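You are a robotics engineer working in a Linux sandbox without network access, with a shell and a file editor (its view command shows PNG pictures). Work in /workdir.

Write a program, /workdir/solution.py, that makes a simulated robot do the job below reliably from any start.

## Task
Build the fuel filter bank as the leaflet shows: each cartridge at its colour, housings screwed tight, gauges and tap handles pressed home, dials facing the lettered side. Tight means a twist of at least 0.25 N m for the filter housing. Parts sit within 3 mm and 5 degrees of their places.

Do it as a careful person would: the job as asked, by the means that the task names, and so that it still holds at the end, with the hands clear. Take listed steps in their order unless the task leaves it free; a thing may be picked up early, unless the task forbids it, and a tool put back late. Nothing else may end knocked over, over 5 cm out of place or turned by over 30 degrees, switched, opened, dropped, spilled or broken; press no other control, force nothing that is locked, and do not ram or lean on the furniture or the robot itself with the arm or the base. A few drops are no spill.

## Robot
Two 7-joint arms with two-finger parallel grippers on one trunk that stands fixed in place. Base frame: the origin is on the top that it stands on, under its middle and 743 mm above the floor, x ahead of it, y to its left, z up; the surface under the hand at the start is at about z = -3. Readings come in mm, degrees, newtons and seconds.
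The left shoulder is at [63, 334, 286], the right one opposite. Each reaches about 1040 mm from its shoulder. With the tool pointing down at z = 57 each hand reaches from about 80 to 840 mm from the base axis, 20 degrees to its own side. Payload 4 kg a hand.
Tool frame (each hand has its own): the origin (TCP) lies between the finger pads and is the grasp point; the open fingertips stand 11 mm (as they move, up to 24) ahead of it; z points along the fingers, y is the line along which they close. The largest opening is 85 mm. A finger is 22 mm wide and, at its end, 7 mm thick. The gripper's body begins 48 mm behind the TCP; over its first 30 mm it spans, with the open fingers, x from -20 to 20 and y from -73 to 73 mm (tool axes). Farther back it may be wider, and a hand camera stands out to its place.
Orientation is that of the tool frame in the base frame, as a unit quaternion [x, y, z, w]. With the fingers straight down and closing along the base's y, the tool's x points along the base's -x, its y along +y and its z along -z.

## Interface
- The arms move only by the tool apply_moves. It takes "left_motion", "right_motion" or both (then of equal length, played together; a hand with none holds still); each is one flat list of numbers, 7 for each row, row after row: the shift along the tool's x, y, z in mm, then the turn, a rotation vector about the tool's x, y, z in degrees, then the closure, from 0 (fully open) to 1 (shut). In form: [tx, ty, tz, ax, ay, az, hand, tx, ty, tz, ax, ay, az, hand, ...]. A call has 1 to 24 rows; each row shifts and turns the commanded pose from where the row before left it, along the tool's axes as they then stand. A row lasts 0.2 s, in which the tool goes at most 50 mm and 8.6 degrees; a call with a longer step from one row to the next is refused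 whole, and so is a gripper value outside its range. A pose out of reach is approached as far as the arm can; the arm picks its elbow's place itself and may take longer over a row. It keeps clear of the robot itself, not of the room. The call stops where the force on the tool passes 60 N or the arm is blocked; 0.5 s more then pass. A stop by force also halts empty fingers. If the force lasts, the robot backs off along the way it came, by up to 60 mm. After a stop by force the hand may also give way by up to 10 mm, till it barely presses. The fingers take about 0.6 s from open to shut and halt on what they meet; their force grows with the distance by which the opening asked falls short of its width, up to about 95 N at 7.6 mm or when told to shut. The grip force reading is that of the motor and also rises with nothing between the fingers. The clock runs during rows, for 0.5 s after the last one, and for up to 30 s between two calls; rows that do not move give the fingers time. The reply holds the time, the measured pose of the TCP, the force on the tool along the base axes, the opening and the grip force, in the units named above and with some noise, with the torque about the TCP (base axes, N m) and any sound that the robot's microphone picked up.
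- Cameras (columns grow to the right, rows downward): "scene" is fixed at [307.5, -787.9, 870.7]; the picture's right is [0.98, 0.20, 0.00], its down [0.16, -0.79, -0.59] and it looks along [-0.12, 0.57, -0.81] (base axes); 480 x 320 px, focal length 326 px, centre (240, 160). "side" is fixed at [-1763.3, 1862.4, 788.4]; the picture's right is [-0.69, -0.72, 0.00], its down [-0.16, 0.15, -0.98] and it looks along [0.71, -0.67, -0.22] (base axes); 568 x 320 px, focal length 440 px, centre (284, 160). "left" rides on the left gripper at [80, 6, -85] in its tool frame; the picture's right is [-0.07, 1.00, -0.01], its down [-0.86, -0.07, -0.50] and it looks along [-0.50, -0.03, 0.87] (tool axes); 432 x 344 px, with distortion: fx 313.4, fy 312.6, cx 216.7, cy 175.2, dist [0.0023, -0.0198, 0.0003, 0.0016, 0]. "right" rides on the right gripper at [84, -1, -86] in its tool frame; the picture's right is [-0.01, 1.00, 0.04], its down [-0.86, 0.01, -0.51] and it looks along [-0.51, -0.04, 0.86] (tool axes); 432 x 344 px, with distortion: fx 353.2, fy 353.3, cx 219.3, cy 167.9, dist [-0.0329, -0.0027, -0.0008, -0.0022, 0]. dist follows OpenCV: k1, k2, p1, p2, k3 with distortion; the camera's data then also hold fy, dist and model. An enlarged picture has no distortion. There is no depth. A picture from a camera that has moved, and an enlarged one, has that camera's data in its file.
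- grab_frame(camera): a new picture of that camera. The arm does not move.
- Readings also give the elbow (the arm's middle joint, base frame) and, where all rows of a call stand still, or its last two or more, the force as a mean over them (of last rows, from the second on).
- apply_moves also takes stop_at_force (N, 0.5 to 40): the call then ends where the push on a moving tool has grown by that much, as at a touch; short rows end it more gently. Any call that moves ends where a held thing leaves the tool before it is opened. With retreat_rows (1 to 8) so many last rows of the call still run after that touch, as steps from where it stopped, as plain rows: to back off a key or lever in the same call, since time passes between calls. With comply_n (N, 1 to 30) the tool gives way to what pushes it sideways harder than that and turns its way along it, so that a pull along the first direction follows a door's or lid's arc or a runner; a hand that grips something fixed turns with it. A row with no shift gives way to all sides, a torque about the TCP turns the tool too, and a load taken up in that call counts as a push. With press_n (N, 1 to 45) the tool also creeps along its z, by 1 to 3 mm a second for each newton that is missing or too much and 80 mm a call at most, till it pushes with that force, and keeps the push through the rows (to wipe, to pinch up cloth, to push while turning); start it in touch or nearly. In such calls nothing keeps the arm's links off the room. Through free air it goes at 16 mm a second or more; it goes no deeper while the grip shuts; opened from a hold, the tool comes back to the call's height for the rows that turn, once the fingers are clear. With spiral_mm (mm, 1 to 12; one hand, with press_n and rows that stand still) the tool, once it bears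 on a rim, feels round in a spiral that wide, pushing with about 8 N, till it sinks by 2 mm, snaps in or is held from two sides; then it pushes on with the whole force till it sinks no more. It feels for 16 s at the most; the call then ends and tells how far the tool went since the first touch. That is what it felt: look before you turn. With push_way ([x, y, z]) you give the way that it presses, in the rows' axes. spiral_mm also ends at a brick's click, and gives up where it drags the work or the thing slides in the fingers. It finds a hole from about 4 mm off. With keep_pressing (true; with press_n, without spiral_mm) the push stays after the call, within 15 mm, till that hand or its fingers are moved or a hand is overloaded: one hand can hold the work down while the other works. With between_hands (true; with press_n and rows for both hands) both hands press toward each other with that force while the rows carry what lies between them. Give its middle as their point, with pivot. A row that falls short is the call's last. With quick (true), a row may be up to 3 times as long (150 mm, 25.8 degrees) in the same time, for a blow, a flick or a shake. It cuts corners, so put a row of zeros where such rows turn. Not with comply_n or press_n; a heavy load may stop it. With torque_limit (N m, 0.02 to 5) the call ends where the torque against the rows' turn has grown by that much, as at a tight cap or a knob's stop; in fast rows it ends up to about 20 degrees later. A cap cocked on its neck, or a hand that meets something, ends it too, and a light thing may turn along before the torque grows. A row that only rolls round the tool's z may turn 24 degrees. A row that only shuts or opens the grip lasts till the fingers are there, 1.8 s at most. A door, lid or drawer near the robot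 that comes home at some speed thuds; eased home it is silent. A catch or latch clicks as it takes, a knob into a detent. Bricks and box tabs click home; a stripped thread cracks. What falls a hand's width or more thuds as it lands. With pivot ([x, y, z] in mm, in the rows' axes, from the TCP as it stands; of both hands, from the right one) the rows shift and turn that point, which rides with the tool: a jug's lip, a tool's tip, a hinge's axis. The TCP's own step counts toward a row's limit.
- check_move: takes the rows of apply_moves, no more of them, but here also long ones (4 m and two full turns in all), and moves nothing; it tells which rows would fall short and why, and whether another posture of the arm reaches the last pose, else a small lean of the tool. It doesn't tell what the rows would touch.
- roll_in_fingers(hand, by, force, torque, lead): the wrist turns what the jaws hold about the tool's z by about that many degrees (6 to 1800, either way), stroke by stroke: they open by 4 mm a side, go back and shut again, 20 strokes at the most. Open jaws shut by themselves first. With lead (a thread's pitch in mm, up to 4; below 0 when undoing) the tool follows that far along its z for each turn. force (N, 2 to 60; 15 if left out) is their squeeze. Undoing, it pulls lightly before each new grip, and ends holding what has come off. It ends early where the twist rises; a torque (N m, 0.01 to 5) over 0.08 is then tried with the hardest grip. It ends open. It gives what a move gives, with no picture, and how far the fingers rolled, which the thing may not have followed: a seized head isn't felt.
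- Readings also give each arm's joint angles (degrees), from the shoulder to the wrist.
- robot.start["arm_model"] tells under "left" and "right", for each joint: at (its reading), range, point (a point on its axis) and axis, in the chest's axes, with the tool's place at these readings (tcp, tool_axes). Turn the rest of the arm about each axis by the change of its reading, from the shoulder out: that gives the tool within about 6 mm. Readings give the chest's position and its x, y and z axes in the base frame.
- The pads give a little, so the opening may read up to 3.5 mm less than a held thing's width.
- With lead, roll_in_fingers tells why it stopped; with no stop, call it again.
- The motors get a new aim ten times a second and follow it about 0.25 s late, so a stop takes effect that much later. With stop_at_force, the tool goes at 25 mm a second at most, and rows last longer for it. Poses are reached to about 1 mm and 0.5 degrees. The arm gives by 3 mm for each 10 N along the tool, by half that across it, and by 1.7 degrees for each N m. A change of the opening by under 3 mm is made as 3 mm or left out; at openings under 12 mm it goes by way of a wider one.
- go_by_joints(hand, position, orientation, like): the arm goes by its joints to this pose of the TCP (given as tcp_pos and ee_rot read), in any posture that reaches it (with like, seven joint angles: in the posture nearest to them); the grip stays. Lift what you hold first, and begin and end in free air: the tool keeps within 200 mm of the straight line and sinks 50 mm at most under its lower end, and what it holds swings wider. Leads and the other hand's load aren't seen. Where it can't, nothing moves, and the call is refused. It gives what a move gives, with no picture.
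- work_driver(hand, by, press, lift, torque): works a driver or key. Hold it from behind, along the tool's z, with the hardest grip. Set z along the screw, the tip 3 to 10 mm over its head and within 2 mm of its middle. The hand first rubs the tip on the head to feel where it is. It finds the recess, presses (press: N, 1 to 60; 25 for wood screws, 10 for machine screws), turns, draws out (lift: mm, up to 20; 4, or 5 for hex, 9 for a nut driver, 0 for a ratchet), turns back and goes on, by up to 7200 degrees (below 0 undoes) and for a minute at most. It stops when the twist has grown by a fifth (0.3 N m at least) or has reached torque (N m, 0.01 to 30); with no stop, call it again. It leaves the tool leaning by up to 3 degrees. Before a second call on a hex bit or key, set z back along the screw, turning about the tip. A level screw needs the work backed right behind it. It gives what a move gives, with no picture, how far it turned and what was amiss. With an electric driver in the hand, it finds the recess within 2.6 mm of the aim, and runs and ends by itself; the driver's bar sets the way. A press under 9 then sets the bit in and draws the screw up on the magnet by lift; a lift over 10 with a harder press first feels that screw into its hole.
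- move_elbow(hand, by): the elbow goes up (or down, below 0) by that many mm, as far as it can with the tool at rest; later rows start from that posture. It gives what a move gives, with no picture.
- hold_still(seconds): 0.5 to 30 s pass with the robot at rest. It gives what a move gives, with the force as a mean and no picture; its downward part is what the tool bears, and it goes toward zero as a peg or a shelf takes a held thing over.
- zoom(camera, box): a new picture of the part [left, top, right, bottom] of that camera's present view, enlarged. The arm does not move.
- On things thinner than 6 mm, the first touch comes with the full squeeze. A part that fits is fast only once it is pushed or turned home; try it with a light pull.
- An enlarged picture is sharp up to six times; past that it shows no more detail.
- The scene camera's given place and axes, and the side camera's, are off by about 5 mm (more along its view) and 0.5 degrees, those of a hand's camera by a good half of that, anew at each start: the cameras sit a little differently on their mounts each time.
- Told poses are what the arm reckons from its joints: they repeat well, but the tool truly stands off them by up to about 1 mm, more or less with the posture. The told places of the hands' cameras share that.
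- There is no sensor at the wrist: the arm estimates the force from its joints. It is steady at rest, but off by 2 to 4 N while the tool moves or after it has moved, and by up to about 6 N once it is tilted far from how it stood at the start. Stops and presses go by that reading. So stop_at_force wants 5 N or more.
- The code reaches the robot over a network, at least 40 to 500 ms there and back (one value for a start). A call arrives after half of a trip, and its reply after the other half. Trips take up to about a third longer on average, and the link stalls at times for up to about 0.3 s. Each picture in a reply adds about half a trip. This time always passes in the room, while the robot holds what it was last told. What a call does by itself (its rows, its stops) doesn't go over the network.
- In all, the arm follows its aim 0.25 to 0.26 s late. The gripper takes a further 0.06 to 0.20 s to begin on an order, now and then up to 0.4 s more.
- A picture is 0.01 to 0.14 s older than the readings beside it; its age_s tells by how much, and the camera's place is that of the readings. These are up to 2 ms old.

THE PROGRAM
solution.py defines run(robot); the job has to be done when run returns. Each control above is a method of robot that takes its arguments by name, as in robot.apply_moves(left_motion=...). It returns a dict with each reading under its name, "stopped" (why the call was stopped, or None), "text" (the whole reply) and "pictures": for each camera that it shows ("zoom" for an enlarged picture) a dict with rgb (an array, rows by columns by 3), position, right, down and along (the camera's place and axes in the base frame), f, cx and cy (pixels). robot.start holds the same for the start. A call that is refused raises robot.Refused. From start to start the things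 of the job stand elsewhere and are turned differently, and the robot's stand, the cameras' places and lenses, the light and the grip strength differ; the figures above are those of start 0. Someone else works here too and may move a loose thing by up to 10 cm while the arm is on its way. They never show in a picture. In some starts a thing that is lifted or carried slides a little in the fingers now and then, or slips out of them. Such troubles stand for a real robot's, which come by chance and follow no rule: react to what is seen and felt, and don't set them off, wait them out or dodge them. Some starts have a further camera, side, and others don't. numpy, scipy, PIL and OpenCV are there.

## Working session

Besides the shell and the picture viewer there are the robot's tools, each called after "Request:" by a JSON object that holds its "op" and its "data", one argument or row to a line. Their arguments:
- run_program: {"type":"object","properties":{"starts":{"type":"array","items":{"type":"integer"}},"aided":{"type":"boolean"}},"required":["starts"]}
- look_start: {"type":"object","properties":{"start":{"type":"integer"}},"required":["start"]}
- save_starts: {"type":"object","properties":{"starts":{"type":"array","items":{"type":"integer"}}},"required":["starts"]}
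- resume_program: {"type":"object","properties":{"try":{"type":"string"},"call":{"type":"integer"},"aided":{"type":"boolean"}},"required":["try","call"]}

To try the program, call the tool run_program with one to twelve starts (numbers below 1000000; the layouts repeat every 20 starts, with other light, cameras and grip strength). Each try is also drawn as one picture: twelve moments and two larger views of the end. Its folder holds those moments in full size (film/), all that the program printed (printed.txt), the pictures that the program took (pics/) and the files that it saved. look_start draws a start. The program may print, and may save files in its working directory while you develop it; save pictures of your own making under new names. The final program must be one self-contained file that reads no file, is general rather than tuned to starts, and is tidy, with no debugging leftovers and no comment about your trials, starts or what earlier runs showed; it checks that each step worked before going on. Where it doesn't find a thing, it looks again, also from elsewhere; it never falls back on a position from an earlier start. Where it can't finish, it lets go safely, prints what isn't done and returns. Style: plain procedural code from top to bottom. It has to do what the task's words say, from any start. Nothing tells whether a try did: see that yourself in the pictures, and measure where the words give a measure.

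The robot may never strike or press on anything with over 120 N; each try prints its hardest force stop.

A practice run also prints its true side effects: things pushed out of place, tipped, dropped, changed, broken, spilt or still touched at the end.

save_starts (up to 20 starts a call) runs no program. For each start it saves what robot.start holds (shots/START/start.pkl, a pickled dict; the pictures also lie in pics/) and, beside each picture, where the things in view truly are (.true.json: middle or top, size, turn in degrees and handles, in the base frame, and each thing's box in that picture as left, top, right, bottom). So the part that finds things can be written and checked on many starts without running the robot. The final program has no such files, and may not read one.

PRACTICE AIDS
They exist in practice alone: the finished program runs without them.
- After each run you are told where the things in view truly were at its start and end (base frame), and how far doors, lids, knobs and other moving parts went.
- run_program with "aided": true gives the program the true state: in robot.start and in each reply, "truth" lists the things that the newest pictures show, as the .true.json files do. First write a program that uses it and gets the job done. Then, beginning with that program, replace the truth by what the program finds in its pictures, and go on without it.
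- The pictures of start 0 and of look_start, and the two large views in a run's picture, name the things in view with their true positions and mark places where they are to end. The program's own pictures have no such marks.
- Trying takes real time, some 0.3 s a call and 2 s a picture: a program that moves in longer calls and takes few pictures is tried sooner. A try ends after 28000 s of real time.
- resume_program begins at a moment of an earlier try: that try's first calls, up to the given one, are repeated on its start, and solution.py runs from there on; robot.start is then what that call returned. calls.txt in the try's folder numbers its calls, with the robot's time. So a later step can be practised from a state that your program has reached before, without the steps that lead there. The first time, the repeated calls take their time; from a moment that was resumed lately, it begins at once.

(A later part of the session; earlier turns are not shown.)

```bash
cd /workdir && ls -la . src dev runs runs/008_start0 && wc -l src/*.py
```

```text
.:
total 96
drwxr-xr-x  9 agent agent  4096 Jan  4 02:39 .
drwxr-xr-x 22 root  root   4096 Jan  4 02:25 ..
drwxr-xr-x  2 agent agent  4096 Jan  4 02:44 dev
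drwxr-xr-x  2 agent agent  4096 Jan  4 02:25 pics
drwxr-xr-x 10 agent agent  4096 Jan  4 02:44 runs
drwxr-xr-x 22 agent agent  4096 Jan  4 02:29 shots
-rw-r--r--  1 agent agent 55983 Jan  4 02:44 solution.py
drwxr-xr-x  2 agent agent  4096 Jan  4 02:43 src
drwxr-xr-x  3 agent agent  4096 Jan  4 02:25 start0
drwxr-xr-x  2 agent agent  4096 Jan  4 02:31 v

dev:
total 68
drwxr-xr-x 2 agent agent 4096 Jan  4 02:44 .
drwxr-xr-x 9 agent agent 4096 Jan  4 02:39 ..
-rw-r--r-- 1 agent agent 3906 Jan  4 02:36 base0.py
-rw-r--r-- 1 agent agent 3043 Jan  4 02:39 dbg.py
-rw-r--r-- 1 agent agent 2023 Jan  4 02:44 e1.py
-rw-r--r-- 1 agent agent  704 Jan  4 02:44 e2.py
-rw-r--r-- 1 agent agent 1355 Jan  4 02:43 fake.py
-rw-r--r-- 1 agent agent 3428 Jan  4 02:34 kin0.py
-rw-r--r-- 1 agent agent  457 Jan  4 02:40 lens0.pkl
-rw-r--r-- 1 agent agent 2032 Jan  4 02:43 log.py
-rwxr-xr-x 1 agent agent  358 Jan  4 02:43 mk.sh
-rw-r--r-- 1 agent agent  597 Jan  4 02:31 mont.py
-rw-r--r-- 1 agent agent 1459 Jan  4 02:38 rect.py
-rw-r--r-- 1 agent agent 1473 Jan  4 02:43 seed0.py
-rw-r--r-- 1 agent agent  178 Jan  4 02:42 sub.py
-rw-r--r-- 1 agent agent 2806 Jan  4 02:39 t_man.py
-rw-r--r-- 1 agent agent 3103 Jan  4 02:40 t_parts.py

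runs:
total 40
drwxr-xr-x 10 agent agent 4096 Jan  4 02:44 .
drwxr-xr-x  9 agent agent 4096 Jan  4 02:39 ..
drwxr-xr-x  4 agent agent 4096 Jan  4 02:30 002_start0
drwxr-xr-x  4 agent agent 4096 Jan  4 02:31 003_start0
drwxr-xr-x  4 agent agent 4096 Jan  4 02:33 004_start0
drwxr-xr-x  4 agent agent 4096 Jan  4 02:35 005_start0
drwxr-xr-x  4 agent agent 4096 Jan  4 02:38 006_start0
drwxr-xr-x  4 agent agent 4096 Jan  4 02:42 007_start0
drwxr-xr-x  4 agent agent 4096 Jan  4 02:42 007_start19
drwxr-xr-x  6 agent agent 4096 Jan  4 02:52 008_start0

runs/008_start0:
total 2516
drwxr-xr-x  6 agent agent    4096 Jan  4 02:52 .
drwxr-xr-x 10 agent agent    4096 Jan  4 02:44 ..
-rw-r--r--  1 agent agent    6741 Jan  1  1970 calls.txt
-rw-r--r--  1 agent agent  119017 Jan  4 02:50 ck_cartridge.pkl
-rw-r--r--  1 agent agent  119186 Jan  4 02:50 ck_cartridge_done.pkl
-rw-r--r--  1 agent agent  119217 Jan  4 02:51 ck_plug.pkl
-rw-r--r--  1 agent agent  117856 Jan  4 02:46 ck_ring.pkl
-rw-r--r--  1 agent agent  117928 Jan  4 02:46 ck_ring_done.pkl
-rw-r--r--  1 agent agent  118432 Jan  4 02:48 ck_tube.pkl
-rw-r--r--  1 agent agent  118549 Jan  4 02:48 ck_tube_done.pkl
drwxr-xr-x  2 agent agent    4096 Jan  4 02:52 film
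-rw-r--r--  1 agent agent 1595101 Jan  1  1970 film.png
drwxr-xr-x  2 agent agent    4096 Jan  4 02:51 fits
-rw-r--r--  1 agent agent   33646 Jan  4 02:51 log.txt
drwxr-xr-x  2 agent agent    4096 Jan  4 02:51 pics
-rw-r--r--  1 agent agent     579 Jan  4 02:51 printed.txt
-rw-r--r--  1 agent agent   55983 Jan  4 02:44 solution.py
drwxr-xr-x  2 agent agent    4096 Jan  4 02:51 views

src:
total 68
drwxr-xr-x 2 agent agent  4096 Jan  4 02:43 .
drwxr-xr-x 9 agent agent  4096 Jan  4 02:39 ..
-rw-r--r-- 1 agent agent  4324 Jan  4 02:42 p0_geom.py
-rw-r--r-- 1 agent agent  6710 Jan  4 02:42 p1_shapes.py
-rw-r--r-- 1 agent agent  6546 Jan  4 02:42 p2_fit.py
-rw-r--r-- 1 agent agent 13945 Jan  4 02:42 p3_move.py
-rw-r--r-- 1 agent agent 10338 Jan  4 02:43 p5_plan.py
-rw-r--r-- 1 agent agent  5549 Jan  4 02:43 p6_hand.py
  132 src/p0_geom.py
  134 src/p1_shapes.py
  131 src/p2_fit.py
  316 src/p3_move.py
  192 src/p5_plan.py
  131 src/p6_hand.py
 1036 total
```

```bash
cd /workdir && cat src/p0_geom.py src/p1_shapes.py
```

```text
"""Builds the fuel filter bank: seal rings, core tubes, cartridges, end plugs, housings, tap handles, gauges.

Lengths are in mm, angles in degrees, poses are 4 x 4 matrices in the base frame.
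"""
import functools
import itertools

import cv2
import numpy as np
from scipy.spatial.transform import Rotation

HANDS = ("left", "right")
OTHER = {"left": "right", "right": "left"}
UP = np.array([0.0, 0.0, 1.0])

# What is known about the robot and the bench; run() fills it.
W = {}


# ---------------------------------------------------------------- poses

def shift(x=0.0, y=0.0, z=0.0):
    pose = np.eye(4)
    pose[:3, 3] = x, y, z
    return pose


def turn(x=0.0, y=0.0, z=0.0):
    """The pose that turns by a rotation vector."""
    pose = np.eye(4)
    pose[:3, :3] = cv2.Rodrigues(np.radians([float(x), float(y), float(z)]))[0]
    return pose


def turn_of(pose):
    """The rotation vector of a pose."""
    return np.degrees(Rotation.from_matrix(pose[:3, :3]).as_rotvec())


def inv(pose):
    return np.linalg.inv(pose)


def apply(pose, points):
    return np.asarray(points, float) @ pose[:3, :3].T + pose[:3, 3]


def norm(vectors):
    return np.linalg.norm(vectors, axis=-1)


def unit(vectors):
    return vectors / np.maximum(norm(vectors), 1e-9)[..., None]


def heading(vector):
    return np.degrees(np.arctan2(vector[1], vector[0]))


def frame(origin, z, x):
    """The pose at origin with this z axis and its x axis as near to x as can be."""
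    z = unit(np.asarray(z, float))
    y = unit(np.cross(z, x))
    pose = shift(*origin)
    pose[:3, :3] = np.column_stack([np.cross(y, z), y, z])
    return pose


def blend(a, b, share):
    pose = a @ turn(*turn_of(inv(a) @ b) * share)
    pose[:3, 3] += (b[:3, 3] - a[:3, 3]) * share
    return pose


# ---------------------------------------------------------------- solids
# A shape is a list of convex solids. Each has corners, which give its outline in a picture,
# and a box or cylinder round them, which serves for distances and for what it hides.

def block(centre, half, pose=np.eye(4)):
    corners = np.array(list(itertools.product((-1, 1), repeat=3))) * half
    return {"pose": pose @ shift(*centre), "half": np.array(half, float), "round": False, "corners": corners}


def lathe(profile, pose=np.eye(4)):
    """A turned solid from (z, radius) pairs; a single pair makes a flat rim."""
    z, r = np.array(profile, float).T
    middle = (z.min() + z.max()) / 2
    a = np.radians(np.arange(0, 360, 7.5))
    corners = np.vstack([np.column_stack([q * np.cos(a), q * np.sin(a), 0 * a + h - middle]) for h, q in zip(z, r)])
    return {"pose": pose @ shift(z=middle), "half": np.array([r.max(), r.max(), z.max() - middle]),
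            "round": True, "corners": corners}


def rod(radius, low, high, pose=np.eye(4)):
    return lathe([(low, radius), (high, radius)], pose)


def placed(shape, pose):
    return [dict(solid, pose=pose @ solid["pose"]) for solid in shape]


def scaled(shape, scale):
    return [dict(solid, pose=shift(*solid["pose"][:3, 3] * (scale - 1)) @ solid["pose"],
                 half=solid["half"] * scale, corners=solid["corners"] * scale) for solid in shape]


def corners_of(shape):
    return np.vstack([apply(solid["pose"], solid["corners"]) for solid in shape])


def distance(solid, points):
    """Signed distance of points from a solid."""
    local = (points - solid["pose"][:3, 3]) @ solid["pose"][:3, :3]
    over = np.abs(local) - solid["half"]
    if solid["round"]:
        over = np.stack([norm(local[..., :2]) - solid["half"][0], over[..., 2]], -1)
    return norm(np.maximum(over, 0)) + np.minimum(over.max(-1), 0)


def hides(solid, points, eye, margin=0.0):
    """Whether the solid stands between each point and the eye."""
    start = (points - solid["pose"][:3, 3]) @ solid["pose"][:3, :3]
    way = (eye - points) @ solid["pose"][:3, :3] + 1e-9
    half = solid["half"] + margin
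    low, high = np.sort([(-half - start) / way, (half - start) / way], axis=0)
    if solid["round"]:
        a, b = (way[:, :2] ** 2).sum(1), (way[:, :2] * start[:, :2]).sum(1)
        root = np.sqrt(np.maximum(b * b - a * ((start[:, :2] ** 2).sum(1) - half[0] ** 2), 0))
        low[:, 0], high[:, 0] = (-b - root) / a, (-b + root) / a
    return np.minimum(high.min(1), 1) > np.maximum(low.max(1), 0.002)


# ---------------------------------------------------------------- the things of the job, at scale 1
# A part's frame has its origin under its foot and z up, as it sits on the bank. The bank's frame lies in the
# middle of its top face, with x from IN to OUT and y away from the lettered side.

def rounded_bar(centre, half, radius):
    bar = block(centre, half)
    ways = unit(np.array([w for w in itertools.product((0, 1, 2), repeat=3) if max(w) == 2], float))
    bar["corners"] = np.vstack([(bar["half"] - radius + radius * ways) * side for side in np.sign(bar["corners"])])
    return bar


SHAPES = {
    "ring": [rod(24.5, 0, 3.6), lathe([(3.6, 19.85)])],
    "tube": [lathe([(0, 7.9), (0.8, 8.5), (64.7, 8.5), (65.5, 7.9)]), lathe([(65.5, 6.05)]), lathe([(0, 6.05)])],
    "cartridge": [rod(16.35, 0, 65.5), lathe([(65.5, 8.9)]), lathe([(0, 8.9)])],
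    "plug": [lathe([(0, 4.4), (2, 5.8), (11.2, 5.8)]), rod(15.3, 11.2, 14.9),
             lathe([(14.9, 7), (24.3, 7), (25.3, 6)])],
    "housing": [rod(24, 0, 16.2), rod(23.3, 16.2, 78.5), rod(24, 78.5, 91),
                lathe([(91, 23.3), (94.5, 23.3), (97.4, 22.1), (98.6, 19.2)])],
    "handle": [block((0, 0, 6.7), (7.5, 7.5, 6.7)), rounded_bar((0, 0, 19.1), (21.2, 7.1, 5.7), 2.3)],
    "gauge": [lathe([(0, 3.3), (2.1, 4.6), (13.1, 4.6)]), rod(7.9, 13.1, 23.3),
              rod(19.45, -8.8, 8.8, shift(z=41.9) @ turn(x=90))],
}

STATIONS = [shift(76.35 * i) for i in (-1, 0, 1)]
TAPS = [shift(133.2 * i, -24.2) for i in (-1, 1)]
SOCKETS = [shift(133.2 * i, 24.2) for i in (-1, 1)]
BANK_HEIGHT, BOSS_HEIGHT, TAP_HEIGHT, SOCKET_HEIGHT = 33.6, 14.1, 10.3, 14.9

FITTINGS = ([block((0, 0, -31.5), (163.4, 54, 2.1))]
            + [lathe([(BOSS_HEIGHT, 5.65), (31.6, 5.65), (33, 3.95)], at) for at in STATIONS]
            + [rod(9.75, 0, SOCKET_HEIGHT, at) for at in SOCKETS]
            + [rod(9.9, 0, TAP_HEIGHT, at) for at in TAPS]
            + [block((0, 0, 16.55), (2.9, 2.9, 6.25), at) for at in TAPS])
BANK_EDGES = (FITTINGS + [block((0, 0, -0.5), (152.3, 43.5, 0.5))]
              + [lathe([rim], at) for at in STATIONS for rim in ((BOSS_HEIGHT, 17.95), (33, 3.95))])
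BANK = (FITTINGS + [block((0, 0, -15), (152.3, 43.5, 15)), rod(7, -176, 176, shift(z=-15) @ turn(y=90))]
        + [rod(19.2, 0, BOSS_HEIGHT, at) for at in STATIONS])

# The tray's frame lies in the middle of its top, with the ring rails toward -y.
TRAY_HEIGHT, RAIL_HEIGHT = 9.3, 7.8
TRAY = ([block((0, 0, -TRAY_HEIGHT / 2), (107, 116.5, TRAY_HEIGHT / 2))]
        + [rod(10, 0, 15, shift(72 * i, -27)) for i in (-1, 0, 1)]
        + [rod(10, 0, 17, shift(38 * i, 32)) for i in (-1, 1)]
        + [rod(5.7, 0, 17, shift(72 * i, 94)) for i in (-1, 0, 1)]
        + [block((72 * i + 11 * j, -86, RAIL_HEIGHT / 2), (2.8, 28, RAIL_HEIGHT / 2))
           for i in (-1, 0, 1) for j in (-1, 1)])

# The leaflet's frame lies on the bench under the middle of its lower edge, and it leans back toward +y.
LEAFLET = [block((0, 141, -1), (195, 141, 1), turn(x=60)), block((0, 110, 50), (195, 50, 50))]

# The robot's fixed parts: the foot, bracket and pole of its head, and the columns of the arms.
SHOULDERS = {"left": np.array([60.0, 330.0, 286.0]), "right": np.array([60.0, -330.0, 286.0])}
STAND = ([rod(52, -10, 90), block((-10, 0, 105), (95, 32, 22)),
          rod(22, 0, 1100, frame((3, 0, 105), (-0.22, -0.02, 1), (1, 0, 0)))]
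         + [rod(50, -10, 335, shift(*at[:2])) for at in SHOULDERS.values()]
         + [block((*at[:2], -4), (54, 54, 8)) for at in SHOULDERS.values()])


# ---------------------------------------------------------------- the hand, in the tool's frame

FULL_OPENING = 85.2


def tip_reach(opening):
    """How far the fingertips stand ahead of the TCP: the fingers swing forward as they shut."""
    return np.sqrt(57.15 ** 2 - (opening / 2 - 5.5) ** 2) - 32.5


def hand_shape(opening):
    tip, gap = tip_reach(opening), opening / 2
    shape = [rod(38, -310, -100), block((0, 0, -75), (20, 42, 27)), block((-45, 0, -102), (12, 18, 19)),
             block((65, 0, -112), (32, 8, 16)), block((86, 0, -97), (18, 20, 19)), block((55, 0, -155), (26, 47, 14))]
    for side in (-1, 1):
        shape += [block((0, side * (gap + 3.4), tip - 20), (11, 3.4, 18)),
                  block((0, side * (gap + 3.4), tip - 2), (8.5, 3.4, 2)),
                  block((0, side * (gap + 10), tip - 23), (8, 3.4, 16.5)),
                  block((0, side * (gap + 16), tip - 50), (19.5, 16, 12)),
                  block((0, side * (gap / 5 + 45), tip - 82), (14, 20, 22))]
    return shape


def pad_edges():
    """The outlines of the fully open pads, and the seams between their rubber and metal."""
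    a = np.radians(np.arange(0, 91, 15))
    face = [(side * x, z) for side in (-1, 1)
            for x, z in [(10.9, -25.7), *zip(6.3 + 4.6 * np.cos(a), 6.4 + 4.6 * np.sin(a))]]
    edges = []
    for side in (-1, 1):
        for corners in ([(x, side * y, z) for x, z in face for y in (42.6, 49.26)],
                        [(10.9, side * 44.18, z) for z in (-24.7, 7)]):
            edges.append(dict(block((0, 0, 0), (0, 0, 0)), corners=np.array(corners)))
    return edges


def skin(shape):
    """Points spread over the surface of a shape."""
    points = []
    for solid in shape:
        half = solid["half"]
        grid = np.array(list(itertools.product(
            *[np.linspace(-1, 1, 2 + int(2 * h / np.clip(half.min() + 4, 8, 20))) for h in half])))
        grid = grid[np.abs(grid).max(1) == 1]
        if solid["round"]:
            grid[:, :2] = unit(grid[:, :2]) * np.abs(grid[:, :2]).max(1)[:, None]
        points.append(apply(solid["pose"], grid * half))
    return np.vstack(points)


@functools.cache
def hand_skin(opening):
    return skin(hand_shape(opening))


def clearance(points, solids, limit):
    """The least distance between the points and the solids, counted up to limit."""
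    if not solids:
        return limit
    poses, halves = np.array([s["pose"] for s in solids]), np.array([s["half"] for s in solids])
    extents = (np.abs(poses[:, :3, :3]) * halves[:, None]).sum(2)
    apart = np.maximum(points.min(0) - poses[:, :3, 3], poses[:, :3, 3] - points.max(0)) - extents
    return min([limit] + [distance(solids[i], points).min() for i in np.flatnonzero(apart.max(1) < limit)])


def shape_of(part, pose=None):
    return placed(W["shapes"][part["kind"]], part["pose"] if pose is None else pose)


def obstacles(but=None):
    """All that stands on the bench, except one part and what the hands hold."""
    parts = [p for p in W["parts"] if p is not but and all(p is not held for held in W["held"].values())]
    return STAND + W["fixtures"] + [solid for part in parts for solid in shape_of(part)]
```

```bash
cd /workdir && cat src/p2_fit.py src/p3_move.py
```

```text
# ---------------------------------------------------------------- fitting shapes to pictures

def make_view(hand, picture):
    """A picture without distortion, with its camera's told pose and its edges."""
    rgb = np.ascontiguousarray(picture["rgb"], np.uint8)
    f, cx, cy = picture["f"], picture["cx"] - 0.5, picture["cy"] - 0.5
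    if "dist" in picture:
        lens = np.array([[f, 0, cx], [0, picture.get("fy", f), cy], [0, 0, 1]])
        plain = np.array([[f, 0, cx], [0, f, cy], [0, 0, 1]])
        maps = cv2.initUndistortRectifyMap(lens, np.array(picture["dist"], float), None, plain,
                                           rgb.shape[1::-1], cv2.CV_32FC1)
        rgb = cv2.remap(rgb, *maps, cv2.INTER_CUBIC, borderMode=cv2.BORDER_REPLICATE)
    tone = cv2.GaussianBlur(20 * np.sqrt(rgb.astype(np.float32) + 10), (0, 0), 0.9)
    return {"hand": hand, "rgb": rgb, "f": f, "centre": np.array([cx, cy]),
            "told": frame(picture["position"], picture["along"], picture["right"]),
            "slopes": [cv2.Sobel(tone, cv2.CV_32F, *d) / 8 for d in ((1, 0), (0, 1))]}


def eye_of(view):
    return view["told"] @ W["lens_error"][view["hand"]]


def pixels(view, local):
    """Pixels of points given in the camera's frame."""
    return view["centre"] + view["f"] * local[..., :2] / np.maximum(local[..., 2:], 1)


def project(view, points):
    return pixels(view, apply(inv(eye_of(view)), points))


def in_picture(view, uv, border=2):
    return ((uv > border) & (uv < np.array(view["rgb"].shape[1::-1]) - 1 - border)).all(-1)


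def sample(image, uv):
    return cv2.remap(image, uv.astype(np.float32), None, cv2.INTER_LINEAR, borderMode=cv2.BORDER_REPLICATE)


def outline(shape, pose, view, screens):
    """Visible points along the outlines of a shape's solids, in the shape's frame, and their normals in the picture.

    The pose and the screens (solids that may hide the shape) are given in the camera's frame.
    """
    points, normals, owners = [], [], []
    for index, solid in enumerate(shape):
        corners = apply(solid["pose"], solid["corners"])
        local = apply(pose, corners)
        if local[:, 2].min() < 20:
            continue
        uv = pixels(view, local)
        first = cv2.convexHull(uv.astype(np.float32), returnPoints=False)[:, 0]
        second = np.roll(first, -1)
        sides = uv[second] - uv[first]
        run_up = np.r_[0, np.cumsum(norm(sides))]
        along = np.arange(1.0, run_up[-1], np.clip(run_up[-1] / 120, 2, 8))
        side = np.searchsorted(run_up, along) - 1
        share = (along - run_up[side]) / norm(sides)[side]
        a, b = first[side], second[side]
        share = share * local[a, 2] / (share * local[a, 2] + (1 - share) * local[b, 2])
        points.append(corners[a] + share[:, None] * (corners[b] - corners[a]))
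        normals.append(unit(sides[side])[:, ::-1] * (1, -1))
        owners.append(np.full(len(side), index))
    if not points:
        return np.zeros((0, 3)), np.zeros((0, 2))
    points, normals, owners = np.vstack(points), np.vstack(normals), np.concatenate(owners)
    keep = in_picture(view, pixels(view, apply(pose, points)))
    points, normals, owners = points[keep], normals[keep], owners[keep]
    keep, eye, local = np.ones(len(points), bool), inv(pose)[:3, 3], apply(pose, points)
    for index, solid in enumerate(shape):
        if solid["half"].min() > 0:
            keep &= (owners == index) | ~hides(solid, points, eye)
    for solid in screens:
        keep &= ~hides(solid, local, np.zeros(3))
    return points[keep], normals[keep]


def edge_strength(view, uv, normals):
    """How strong an edge across each normal is at the pixels uv (points x trials x 2)."""
    dx, dy = (sample(slope, uv) for slope in view["slopes"])
    nx, ny = normals.astype(np.float32).T[:, :, None, None]
    return np.maximum(norm(dx * nx + dy * ny) - norm(dx * ny - dy * nx), 0) * in_picture(view, uv, 0)


def nearest_edges(view, uv, normals, reach):
    """For each outline point, the distance along its normal to the likeliest edge, and a weight from 0 to 1."""
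    steps = np.arange(-reach - 1, reach + 1.1, 1.0)
    strength = edge_strength(view, uv[:, None] + normals[:, None] * steps[:, None], normals)
    before, here, after = strength[:, :-2], strength[:, 1:-1], strength[:, 2:]
    weight = (here >= before) * (here > after) * here ** 2 / (here ** 2 + 2.5 ** 2)
    best = np.arange(len(uv)), np.argmax(weight * here ** 0.25 * np.exp(-(steps[1:-1] / reach) ** 2), 1)
    bend = np.minimum(before[best] - 2 * here[best] + after[best], -1e-6)
    return steps[1:-1][best[1]] + np.clip((before[best] - after[best]) / (2 * bend), -0.5, 0.5), weight[best]


def fit(terms, spread, reaches, guess=None):
    """Finds the parameters that lay outlines on the edges of pictures.

    A term is (shape, view, where, screens); where(parameters) gives the shape's pose in that camera's frame.
    spread is how far each parameter is expected to lie from zero, reaches are the search widths in pixels.
    Returns the parameters and, for each term, the share of its outline that lies on an edge.
    """
    spread = np.asarray(spread, float)
    values = np.zeros(len(spread)) if guess is None else np.array(guess, float)
    for reach in reaches:
        slopes, misses, weights, shares = [], [], [], []
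        for shape, view, where, screens in terms:
            pose = where(values)
            points, normals = outline(shape, pose, view, screens)
            if len(points) < 8:
                shares.append(0.0)
                continue
            uv = pixels(view, apply(pose, points))
            miss, weight = nearest_edges(view, uv, normals, reach)
            moved = [pixels(view, apply(where(values + step), points)) - uv for step in np.diag(spread) * 1e-3]
            slopes.append((np.array(moved) * normals).sum(-1).T * 1e3)
            misses.append(miss)
            weights.append(weight)
            shares.append(float(np.mean((weight > 0.25) & (np.abs(miss) < 1.5))))
        if not slopes:
            break
        slope, miss, weight = np.vstack(slopes), np.concatenate(misses), np.concatenate(weights)
        change = np.zeros(len(spread))
        for _ in range(6):
            trust = 0.2 * weight / (1 + ((miss - slope @ change) / (0.25 * reach)) ** 2)
            change = np.linalg.solve((slope.T * trust) @ slope + np.eye(len(spread)),
                                     (slope.T * trust) @ miss - values / spread)
        values = values + change * spread
    return values, shares


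# ---------------------------------------------------------------- the arms' geometry

UPPER_ARM, FOREARM, WRIST_TO_TCP, LINK_RADIUS = 420.8, 314.3, 309.6, 50.0
JOINT_MARGINS = np.array([8, 6, 8, 2.5, 8, 5, 6])
TUCKED = np.array([0.0, -20, 0, 105, 0, 90, 0])


def forward(hand, angles):
    """The tool's pose, and a point and the direction of each joint's axis."""
    model = W["robot"].start["arm_model"][hand]
    pose, points, axes = shift(*W["robot"].start["chest position"]), [], []
    for point, axis, angle in zip(np.array(model["point"]), np.array(model["axis"]), angles - np.array(model["at"])):
        points.append(apply(pose, point))
        axes.append(pose[:3, :3] @ axis)
        step = turn(*axis * angle)
        step[:3, 3] = point - step[:3, :3] @ point
        pose = pose @ step
    return pose @ frame(model["tcp"], model["tool_axes"][2], model["tool_axes"][0]), np.array(points), np.array(axes)


def within_limits(hand, angles, share=1.0):
    low, high = np.array(W["robot"].start["arm_model"][hand]["range"]).T
    return bool(np.all((angles > low + share * JOINT_MARGINS) & (angles < high - share * JOINT_MARGINS)))


def reach_from(hand, angles, pose):
    """The joint angles that the arm comes to when it goes from these to the pose, or None."""
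    for _ in range(25):
        now, points, axes = forward(hand, angles)
        miss = np.r_[pose[:3, 3] - now[:3, 3], 300 * np.radians(turn_of(pose @ inv(now)))]
        if norm(miss) < 0.3:
            return angles if within_limits(hand, angles) else None
        slope = np.vstack([np.cross(axes, now[:3, 3] - points).T, 300 * axes.T])
        change = np.degrees(slope.T @ np.linalg.solve(slope @ slope.T + 25 * np.eye(6), miss))
        angles = angles + change * min(1, 12 / np.abs(change).max())
    return None


def rough_postures(hand, pose):
    """Joint angles that about reach the pose with the elbow up, the easiest first."""
    span = pose[:3, 3] - WRIST_TO_TCP * pose[:3, 2] - SHOULDERS[hand]
    if not 240 < norm(span) < UPPER_ARM + FOREARM - 12:
        return []
    side = 1 if hand == "left" else -1
    out = (UPPER_ARM ** 2 - FOREARM ** 2 + span @ span) / (2 * norm(span))
    found = []
    for swivel, lean, flip in itertools.product(range(-60, 61, 12), (1, -1), (1, -1)):
        elbow = apply(frame((0, 0, 0), span, UP) @ turn(z=swivel), (np.sqrt(UPPER_ARM ** 2 - out ** 2), 0, out))
        angles, axes = [], np.eye(4)
        for link, sign in ((unit(elbow), lean), (unit(span - elbow), 1), (pose[:3, 2], flip)):
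            local = link @ axes[:3, :3]
            angles += [heading(sign * local), sign * np.degrees(np.arccos(np.clip(local[2], -1, 1)))]
            axes = axes @ turn(z=angles[-2]) @ turn(y=angles[-1])
        angles = np.array(angles + [heading(-pose[:3, 0] @ axes[:3, :3])]) * (-side, 1, side, 1, side, 1, side)
        if within_limits(hand, angles, 0.0):
            cramped = max(0, 25 - abs(angles[5])) + max(0, abs(angles[6]) - 150)
            found.append((abs(swivel) + 0.3 * (abs(angles[2]) + abs(angles[4])) + 2 * cramped, angles))
    return [angles for _, angles in sorted(found, key=lambda item: item[0])]


def link_points(hand, angles):
    """Points along the middle of the upper arm and the forearm."""
    points = forward(hand, angles)[1]
    return np.vstack([np.linspace(points[1], points[3], 9)[3:], np.linspace(points[3], points[5], 7)[1:]])


def link(a, b):
    return rod(LINK_RADIUS, -45, norm(b - a) + 45, frame(a, b - a, (0.6, 0.8, 0.01)))


def arm_shape(hand, angles):
    """The upper arm, the forearm, the hand and what it holds."""
    pose, points, _ = forward(hand, angles)
    links = [link(points[1], points[3]), link(points[3], points[5])]
    return links + placed(hand_shape(opening(hand)) + load_shape(hand), pose)


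def load_shape(hand):
    part = W["held"][hand]
    return shape_of(part, part["in_hand"]) if part else []


def arm_clearance(hand, angles, tool_points, solids, limit):
    """How far the arm, with these points riding on its tool, stays from the solids and the bench."""
    points = apply(forward(hand, angles)[0], tool_points)
    return min(clearance(points, solids, limit), points[:, 2].min() - W["bench"],
               clearance(link_points(hand, angles), solids, limit + LINK_RADIUS) - LINK_RADIUS)


def folds_onto_itself(hand, angles, gap=12):
    pose, points, _ = forward(hand, angles)
    return clearance(apply(pose, hand_skin(60)), [link(points[1], points[3])], gap) < gap


def posture_for(hand, poses, solids=()):
    """Joint angles for the first pose from which straight moves reach all the others, or None."""
    solids = STAND + W["fixtures"] + list(solids)
    for angles in rough_postures(hand, poses[0])[:6]:
        chain = []
        for pose in poses:
            angles = reach_from(hand, angles, pose)
            if angles is None or clearance(link_points(hand, angles), solids, 99) < LINK_RADIUS + 25:
                break
            if folds_onto_itself(hand, angles, 20):
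                break
            chain.append(angles)
        else:
            return chain[0]
    return None


# ---------------------------------------------------------------- moving

class Setback(Exception):
    """A step did not work out."""


def call(control, **arguments):
    reply = getattr(W["robot"], control)(**arguments)
    W["now"] = {**W["now"], **reply}
    return reply


def tool(hand):
    pose = shift(*W["now"][hand + "_tcp_pos"])
    pose[:3, :3] = Rotation.from_quat(W["now"][hand + "_ee_rot"]).as_matrix()
    return pose


def joints(hand):
    return np.array(W["now"][hand + "_joint angles"], float)


def opening(hand):
    return W["now"][hand + "_gripper_width"]


def force(hand):
    return np.array(W["now"][hand + "_ft_force"], float)


def play(hand, steps, **options):
    """Plays rows of shift and turn with the grip as it was last set."""
    rows = [float(value) for step in steps for value in (*step, W["closure"][hand])]
    return call("apply_moves", **{hand + "_motion": rows}, **options)


def set_opening(hand, width):
    W["closure"][hand] = float(np.clip(1 - width / FULL_OPENING, 0, 1))
    play(hand, [np.zeros(6)])


def glide(hand, pose, pace=30.0, **options):
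    """Moves the tool in a straight line, by at most pace mm a row."""
    start = tool(hand)
    count = int(max(norm(pose[:3, 3] - start[:3, 3]) / pace, norm(turn_of(inv(start) @ pose)) / 7)) + 1
    way = [blend(start, pose, share) for share in np.linspace(0, 1, count + 1)]
    steps = [np.r_[(inv(a) @ b)[:3, 3], turn_of(inv(a) @ b)] for a, b in zip(way, way[1:])]
    for first in range(0, count, 24):
        reply = play(hand, steps[first:first + 24], **options)
        if reply["stopped"]:
            break
    return reply


def glide_freely(hand, pose, pace=30.0):
    reply = glide(hand, pose, pace)
    if reply["stopped"] or norm(tool(hand)[:3, 3] - pose[:3, 3]) > 4:
        raise Setback(f"the {hand} hand did not get there ({reply['stopped']})")


def settle(hand, pose, point=(0, 0, 0), within=0.25):
    """Goes to a pose and trims it till a point of the tool is where it should be."""
    for _ in range(4):
        glide_freely(hand, pose, 20)
        if norm(apply(tool(hand), point) - apply(pose, point)) < within:
            break


def joint_steps(start, goal):
    return np.linspace(start, goal, 2 + int(np.abs(goal - start) @ (11, 11, 8, 9, 6, 6, 2) / 22))


def find_route(hand, goal, solids):
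    """Joint angles to pass through, so that the arm gets to the goal clear of the solids; or None."""
    start = joints(hand)
    points = np.vstack([hand_skin(round(opening(hand)))] + [skin([solid]) for solid in load_shape(hand)])
    room = min(20, 0.8 * min(arm_clearance(hand, end, points, solids, 32) for end in (start, goal)) - 0.5)
    sides = []
    for end in (start, goal):
        pose = forward(hand, end)[0]
        near = [reach_from(hand, end, away) for away in (pose @ shift(z=-90), shift(z=130) @ pose)]
        tucked = np.r_[np.clip(end[0] - end[2], -160, 160), TUCKED[1:6], end[6]]
        sides.append([angles for angles in near if angles is not None] + [tucked])
    stops = [start] + sides[0] + sides[1][::-1] + [goal]

    @functools.cache
    def is_free(a, b):
        return all(arm_clearance(hand, angles, points, solids, 32) > room and not folds_onto_itself(hand, angles)
                   for angles in joint_steps(stops[a], stops[b])[1:-1])

    routes = [(0, *between, len(stops) - 1) for count in range(len(stops) - 1)
              for between in itertools.combinations(range(1, len(stops) - 1), count)]
    for route in sorted(routes, key=lambda r: sum(norm(stops[a] - stops[b]) + 15 for a, b in zip(r, r[1:]))):
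        if all(is_free(a, b) for a, b in zip(route, route[1:])):
            return [stops[i] for i in route]
    return None


def swing(hand, goal):
    """Goes straight in joint space, in legs that are short enough to keep the tool near a straight line."""
    way = np.array([forward(hand, angles)[0][:3, 3] for angles in np.linspace(joints(hand), goal, 9)])
    bulge = norm(way - np.linspace(way[0], way[-1], 9)).max()
    for angles in np.linspace(joints(hand), goal, 2 + int(np.sqrt(bulge / 120)))[1:]:
        pose = forward(hand, angles)[0]
        reply = call("go_by_joints", hand=hand, position=pose[:3, 3].tolist(), like=angles.tolist(),
                     orientation=Rotation.from_matrix(pose[:3, :3]).as_quat().tolist())
        if reply["stopped"]:
            raise Setback(f"the {hand} arm was stopped ({reply['stopped']})")


def make_room(hand, postures):
    """Tucks the other arm away if it is near any of these postures of this one."""
    other = OTHER[hand]
    solids = [solid for angles in postures for solid in arm_shape(hand, angles)]
    points = hand_skin(round(opening(other)))
    if W["held"][other] or arm_clearance(other, joints(other), points, solids, 80) >= 80:
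        return
    tucks = [np.r_[first, TUCKED[1:6], joints(other)[6]] for first in (-50, -90, -10, -130, 30)]
    for goal in sorted(tucks, key=lambda angles: -arm_clearance(other, angles, points, solids, 80)):
        route = find_route(other, goal, obstacles() + arm_shape(hand, joints(hand)))
        if route:
            for angles in route[1:]:
                swing(other, angles)
            return


def travel(hand, goal, then=()):
    """Takes the arm to these joint angles, with room for the straight moves that follow."""
    ahead = [goal] + [angles for pose in then if (angles := reach_from(hand, goal, pose)) is not None]
    make_room(hand, ahead + list(np.linspace(joints(hand), goal, 6)[1:-1]))
    route = find_route(hand, goal, obstacles() + arm_shape(OTHER[hand], joints(OTHER[hand])))
    if not route:
        raise Setback(f"the {hand} arm has no clear way")
    for angles in route[1:]:
        swing(hand, angles)


# ---------------------------------------------------------------- looking

def tool_in_camera(hand):
    return inv(W["lens_error"][hand]) @ np.mean(W["mounts"][hand], axis=0)


def look(hand, points=None, margin=8.0):
    """A view from a hand's camera: all it sees, or enlarged round some points."""
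    if points is None:
        picture = call("grab_frame", camera=hand)["pictures"][hand]
    else:
        lens = W["robot"].start["pictures"][hand]
        size = np.array(np.shape(lens["rgb"])[1::-1])
        local = apply(tool_in_camera(hand) @ inv(tool(hand)), points)
        uv = pixels({"centre": np.array([lens["cx"], lens["cy"]]), "f": lens["f"]}, local)
        half = np.ptp(uv, axis=0) / 2 + margin * lens["f"] / max(local[:, 2].min(), 50)
        half = size * np.clip((half / size).max(), 1 / 12, 1 / 2)
        middle = np.clip((uv.min(0) + uv.max(0)) / 2, half, size - half)
        box = [int(round(edge)) for edge in (*(middle - half), *(middle + half))]
        picture = call("zoom", camera=hand, box=box)["pictures"]["zoom"]
    view = make_view(hand, picture)
    view["fingers"] = hand_shape(opening(hand))[6:]
    view["arms"] = arm_shape(hand, joints(hand))[:1] + arm_shape(OTHER[hand], joints(OTHER[hand]))[:18]
    return view


def screens_in(view, solids=()):
    """The robot's own parts and some further solids, in the frame of the view's camera."""
    eye = inv(eye_of(view))
    screens = placed(view["fingers"], tool_in_camera(view["hand"]))
    for solid in placed(view["arms"] + list(solids), eye):
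        centre, radius = solid["pose"][:3, 3], norm(solid["half"])
        if centre[2] < 2 * radius or in_picture(view, pixels(view, centre), -1.5 * radius * view["f"] / centre[2]):
            screens.append(solid)
    return screens


def pause():
    call("hold_still", seconds=0.5)


def aim_camera(hand, target, away, leans=(0, 15, 30), spins=range(0, 360, 30), bearings=range(0, 360, 45)):
    """Points a hand's camera at the target from about so far away. Tells whether it could."""
    options = []
    for lean in leans:
        for bearing, spin in itertools.product(bearings if lean else (0,), spins):
            line = (turn(z=bearing) @ turn(y=lean))[:3, 2]
            pose = frame(target + away * line, -line, turn(z=spin)[:3, 0]) @ tool_in_camera(hand)
            options.append((2 * abs(lean - leans[0]) + slant(pose) + 0.3 * norm(turn_of(inv(tool(hand)) @ pose)), pose))
    solids = obstacles()
    for _, pose in sorted(options, key=lambda option: option[0]):
        eye = (pose @ inv(tool_in_camera(hand)))[:3, 3]
        if slant(pose) > 62 or clearance(apply(pose, hand_skin(85)), solids, 30) < 30:
            continue
        angles = posture_for(hand, [pose])
        if angles is None or any(hides(s, target[None], eye, 15)[0] for s in STAND + arm_shape(hand, angles)[:1]):
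            continue
        travel(hand, angles)
        pause()
        return True
    return False


def slant(pose):
    """How far the tool is from pointing straight down."""
    return np.degrees(np.arccos(np.clip(-pose[2, 2], -1, 1)))
```

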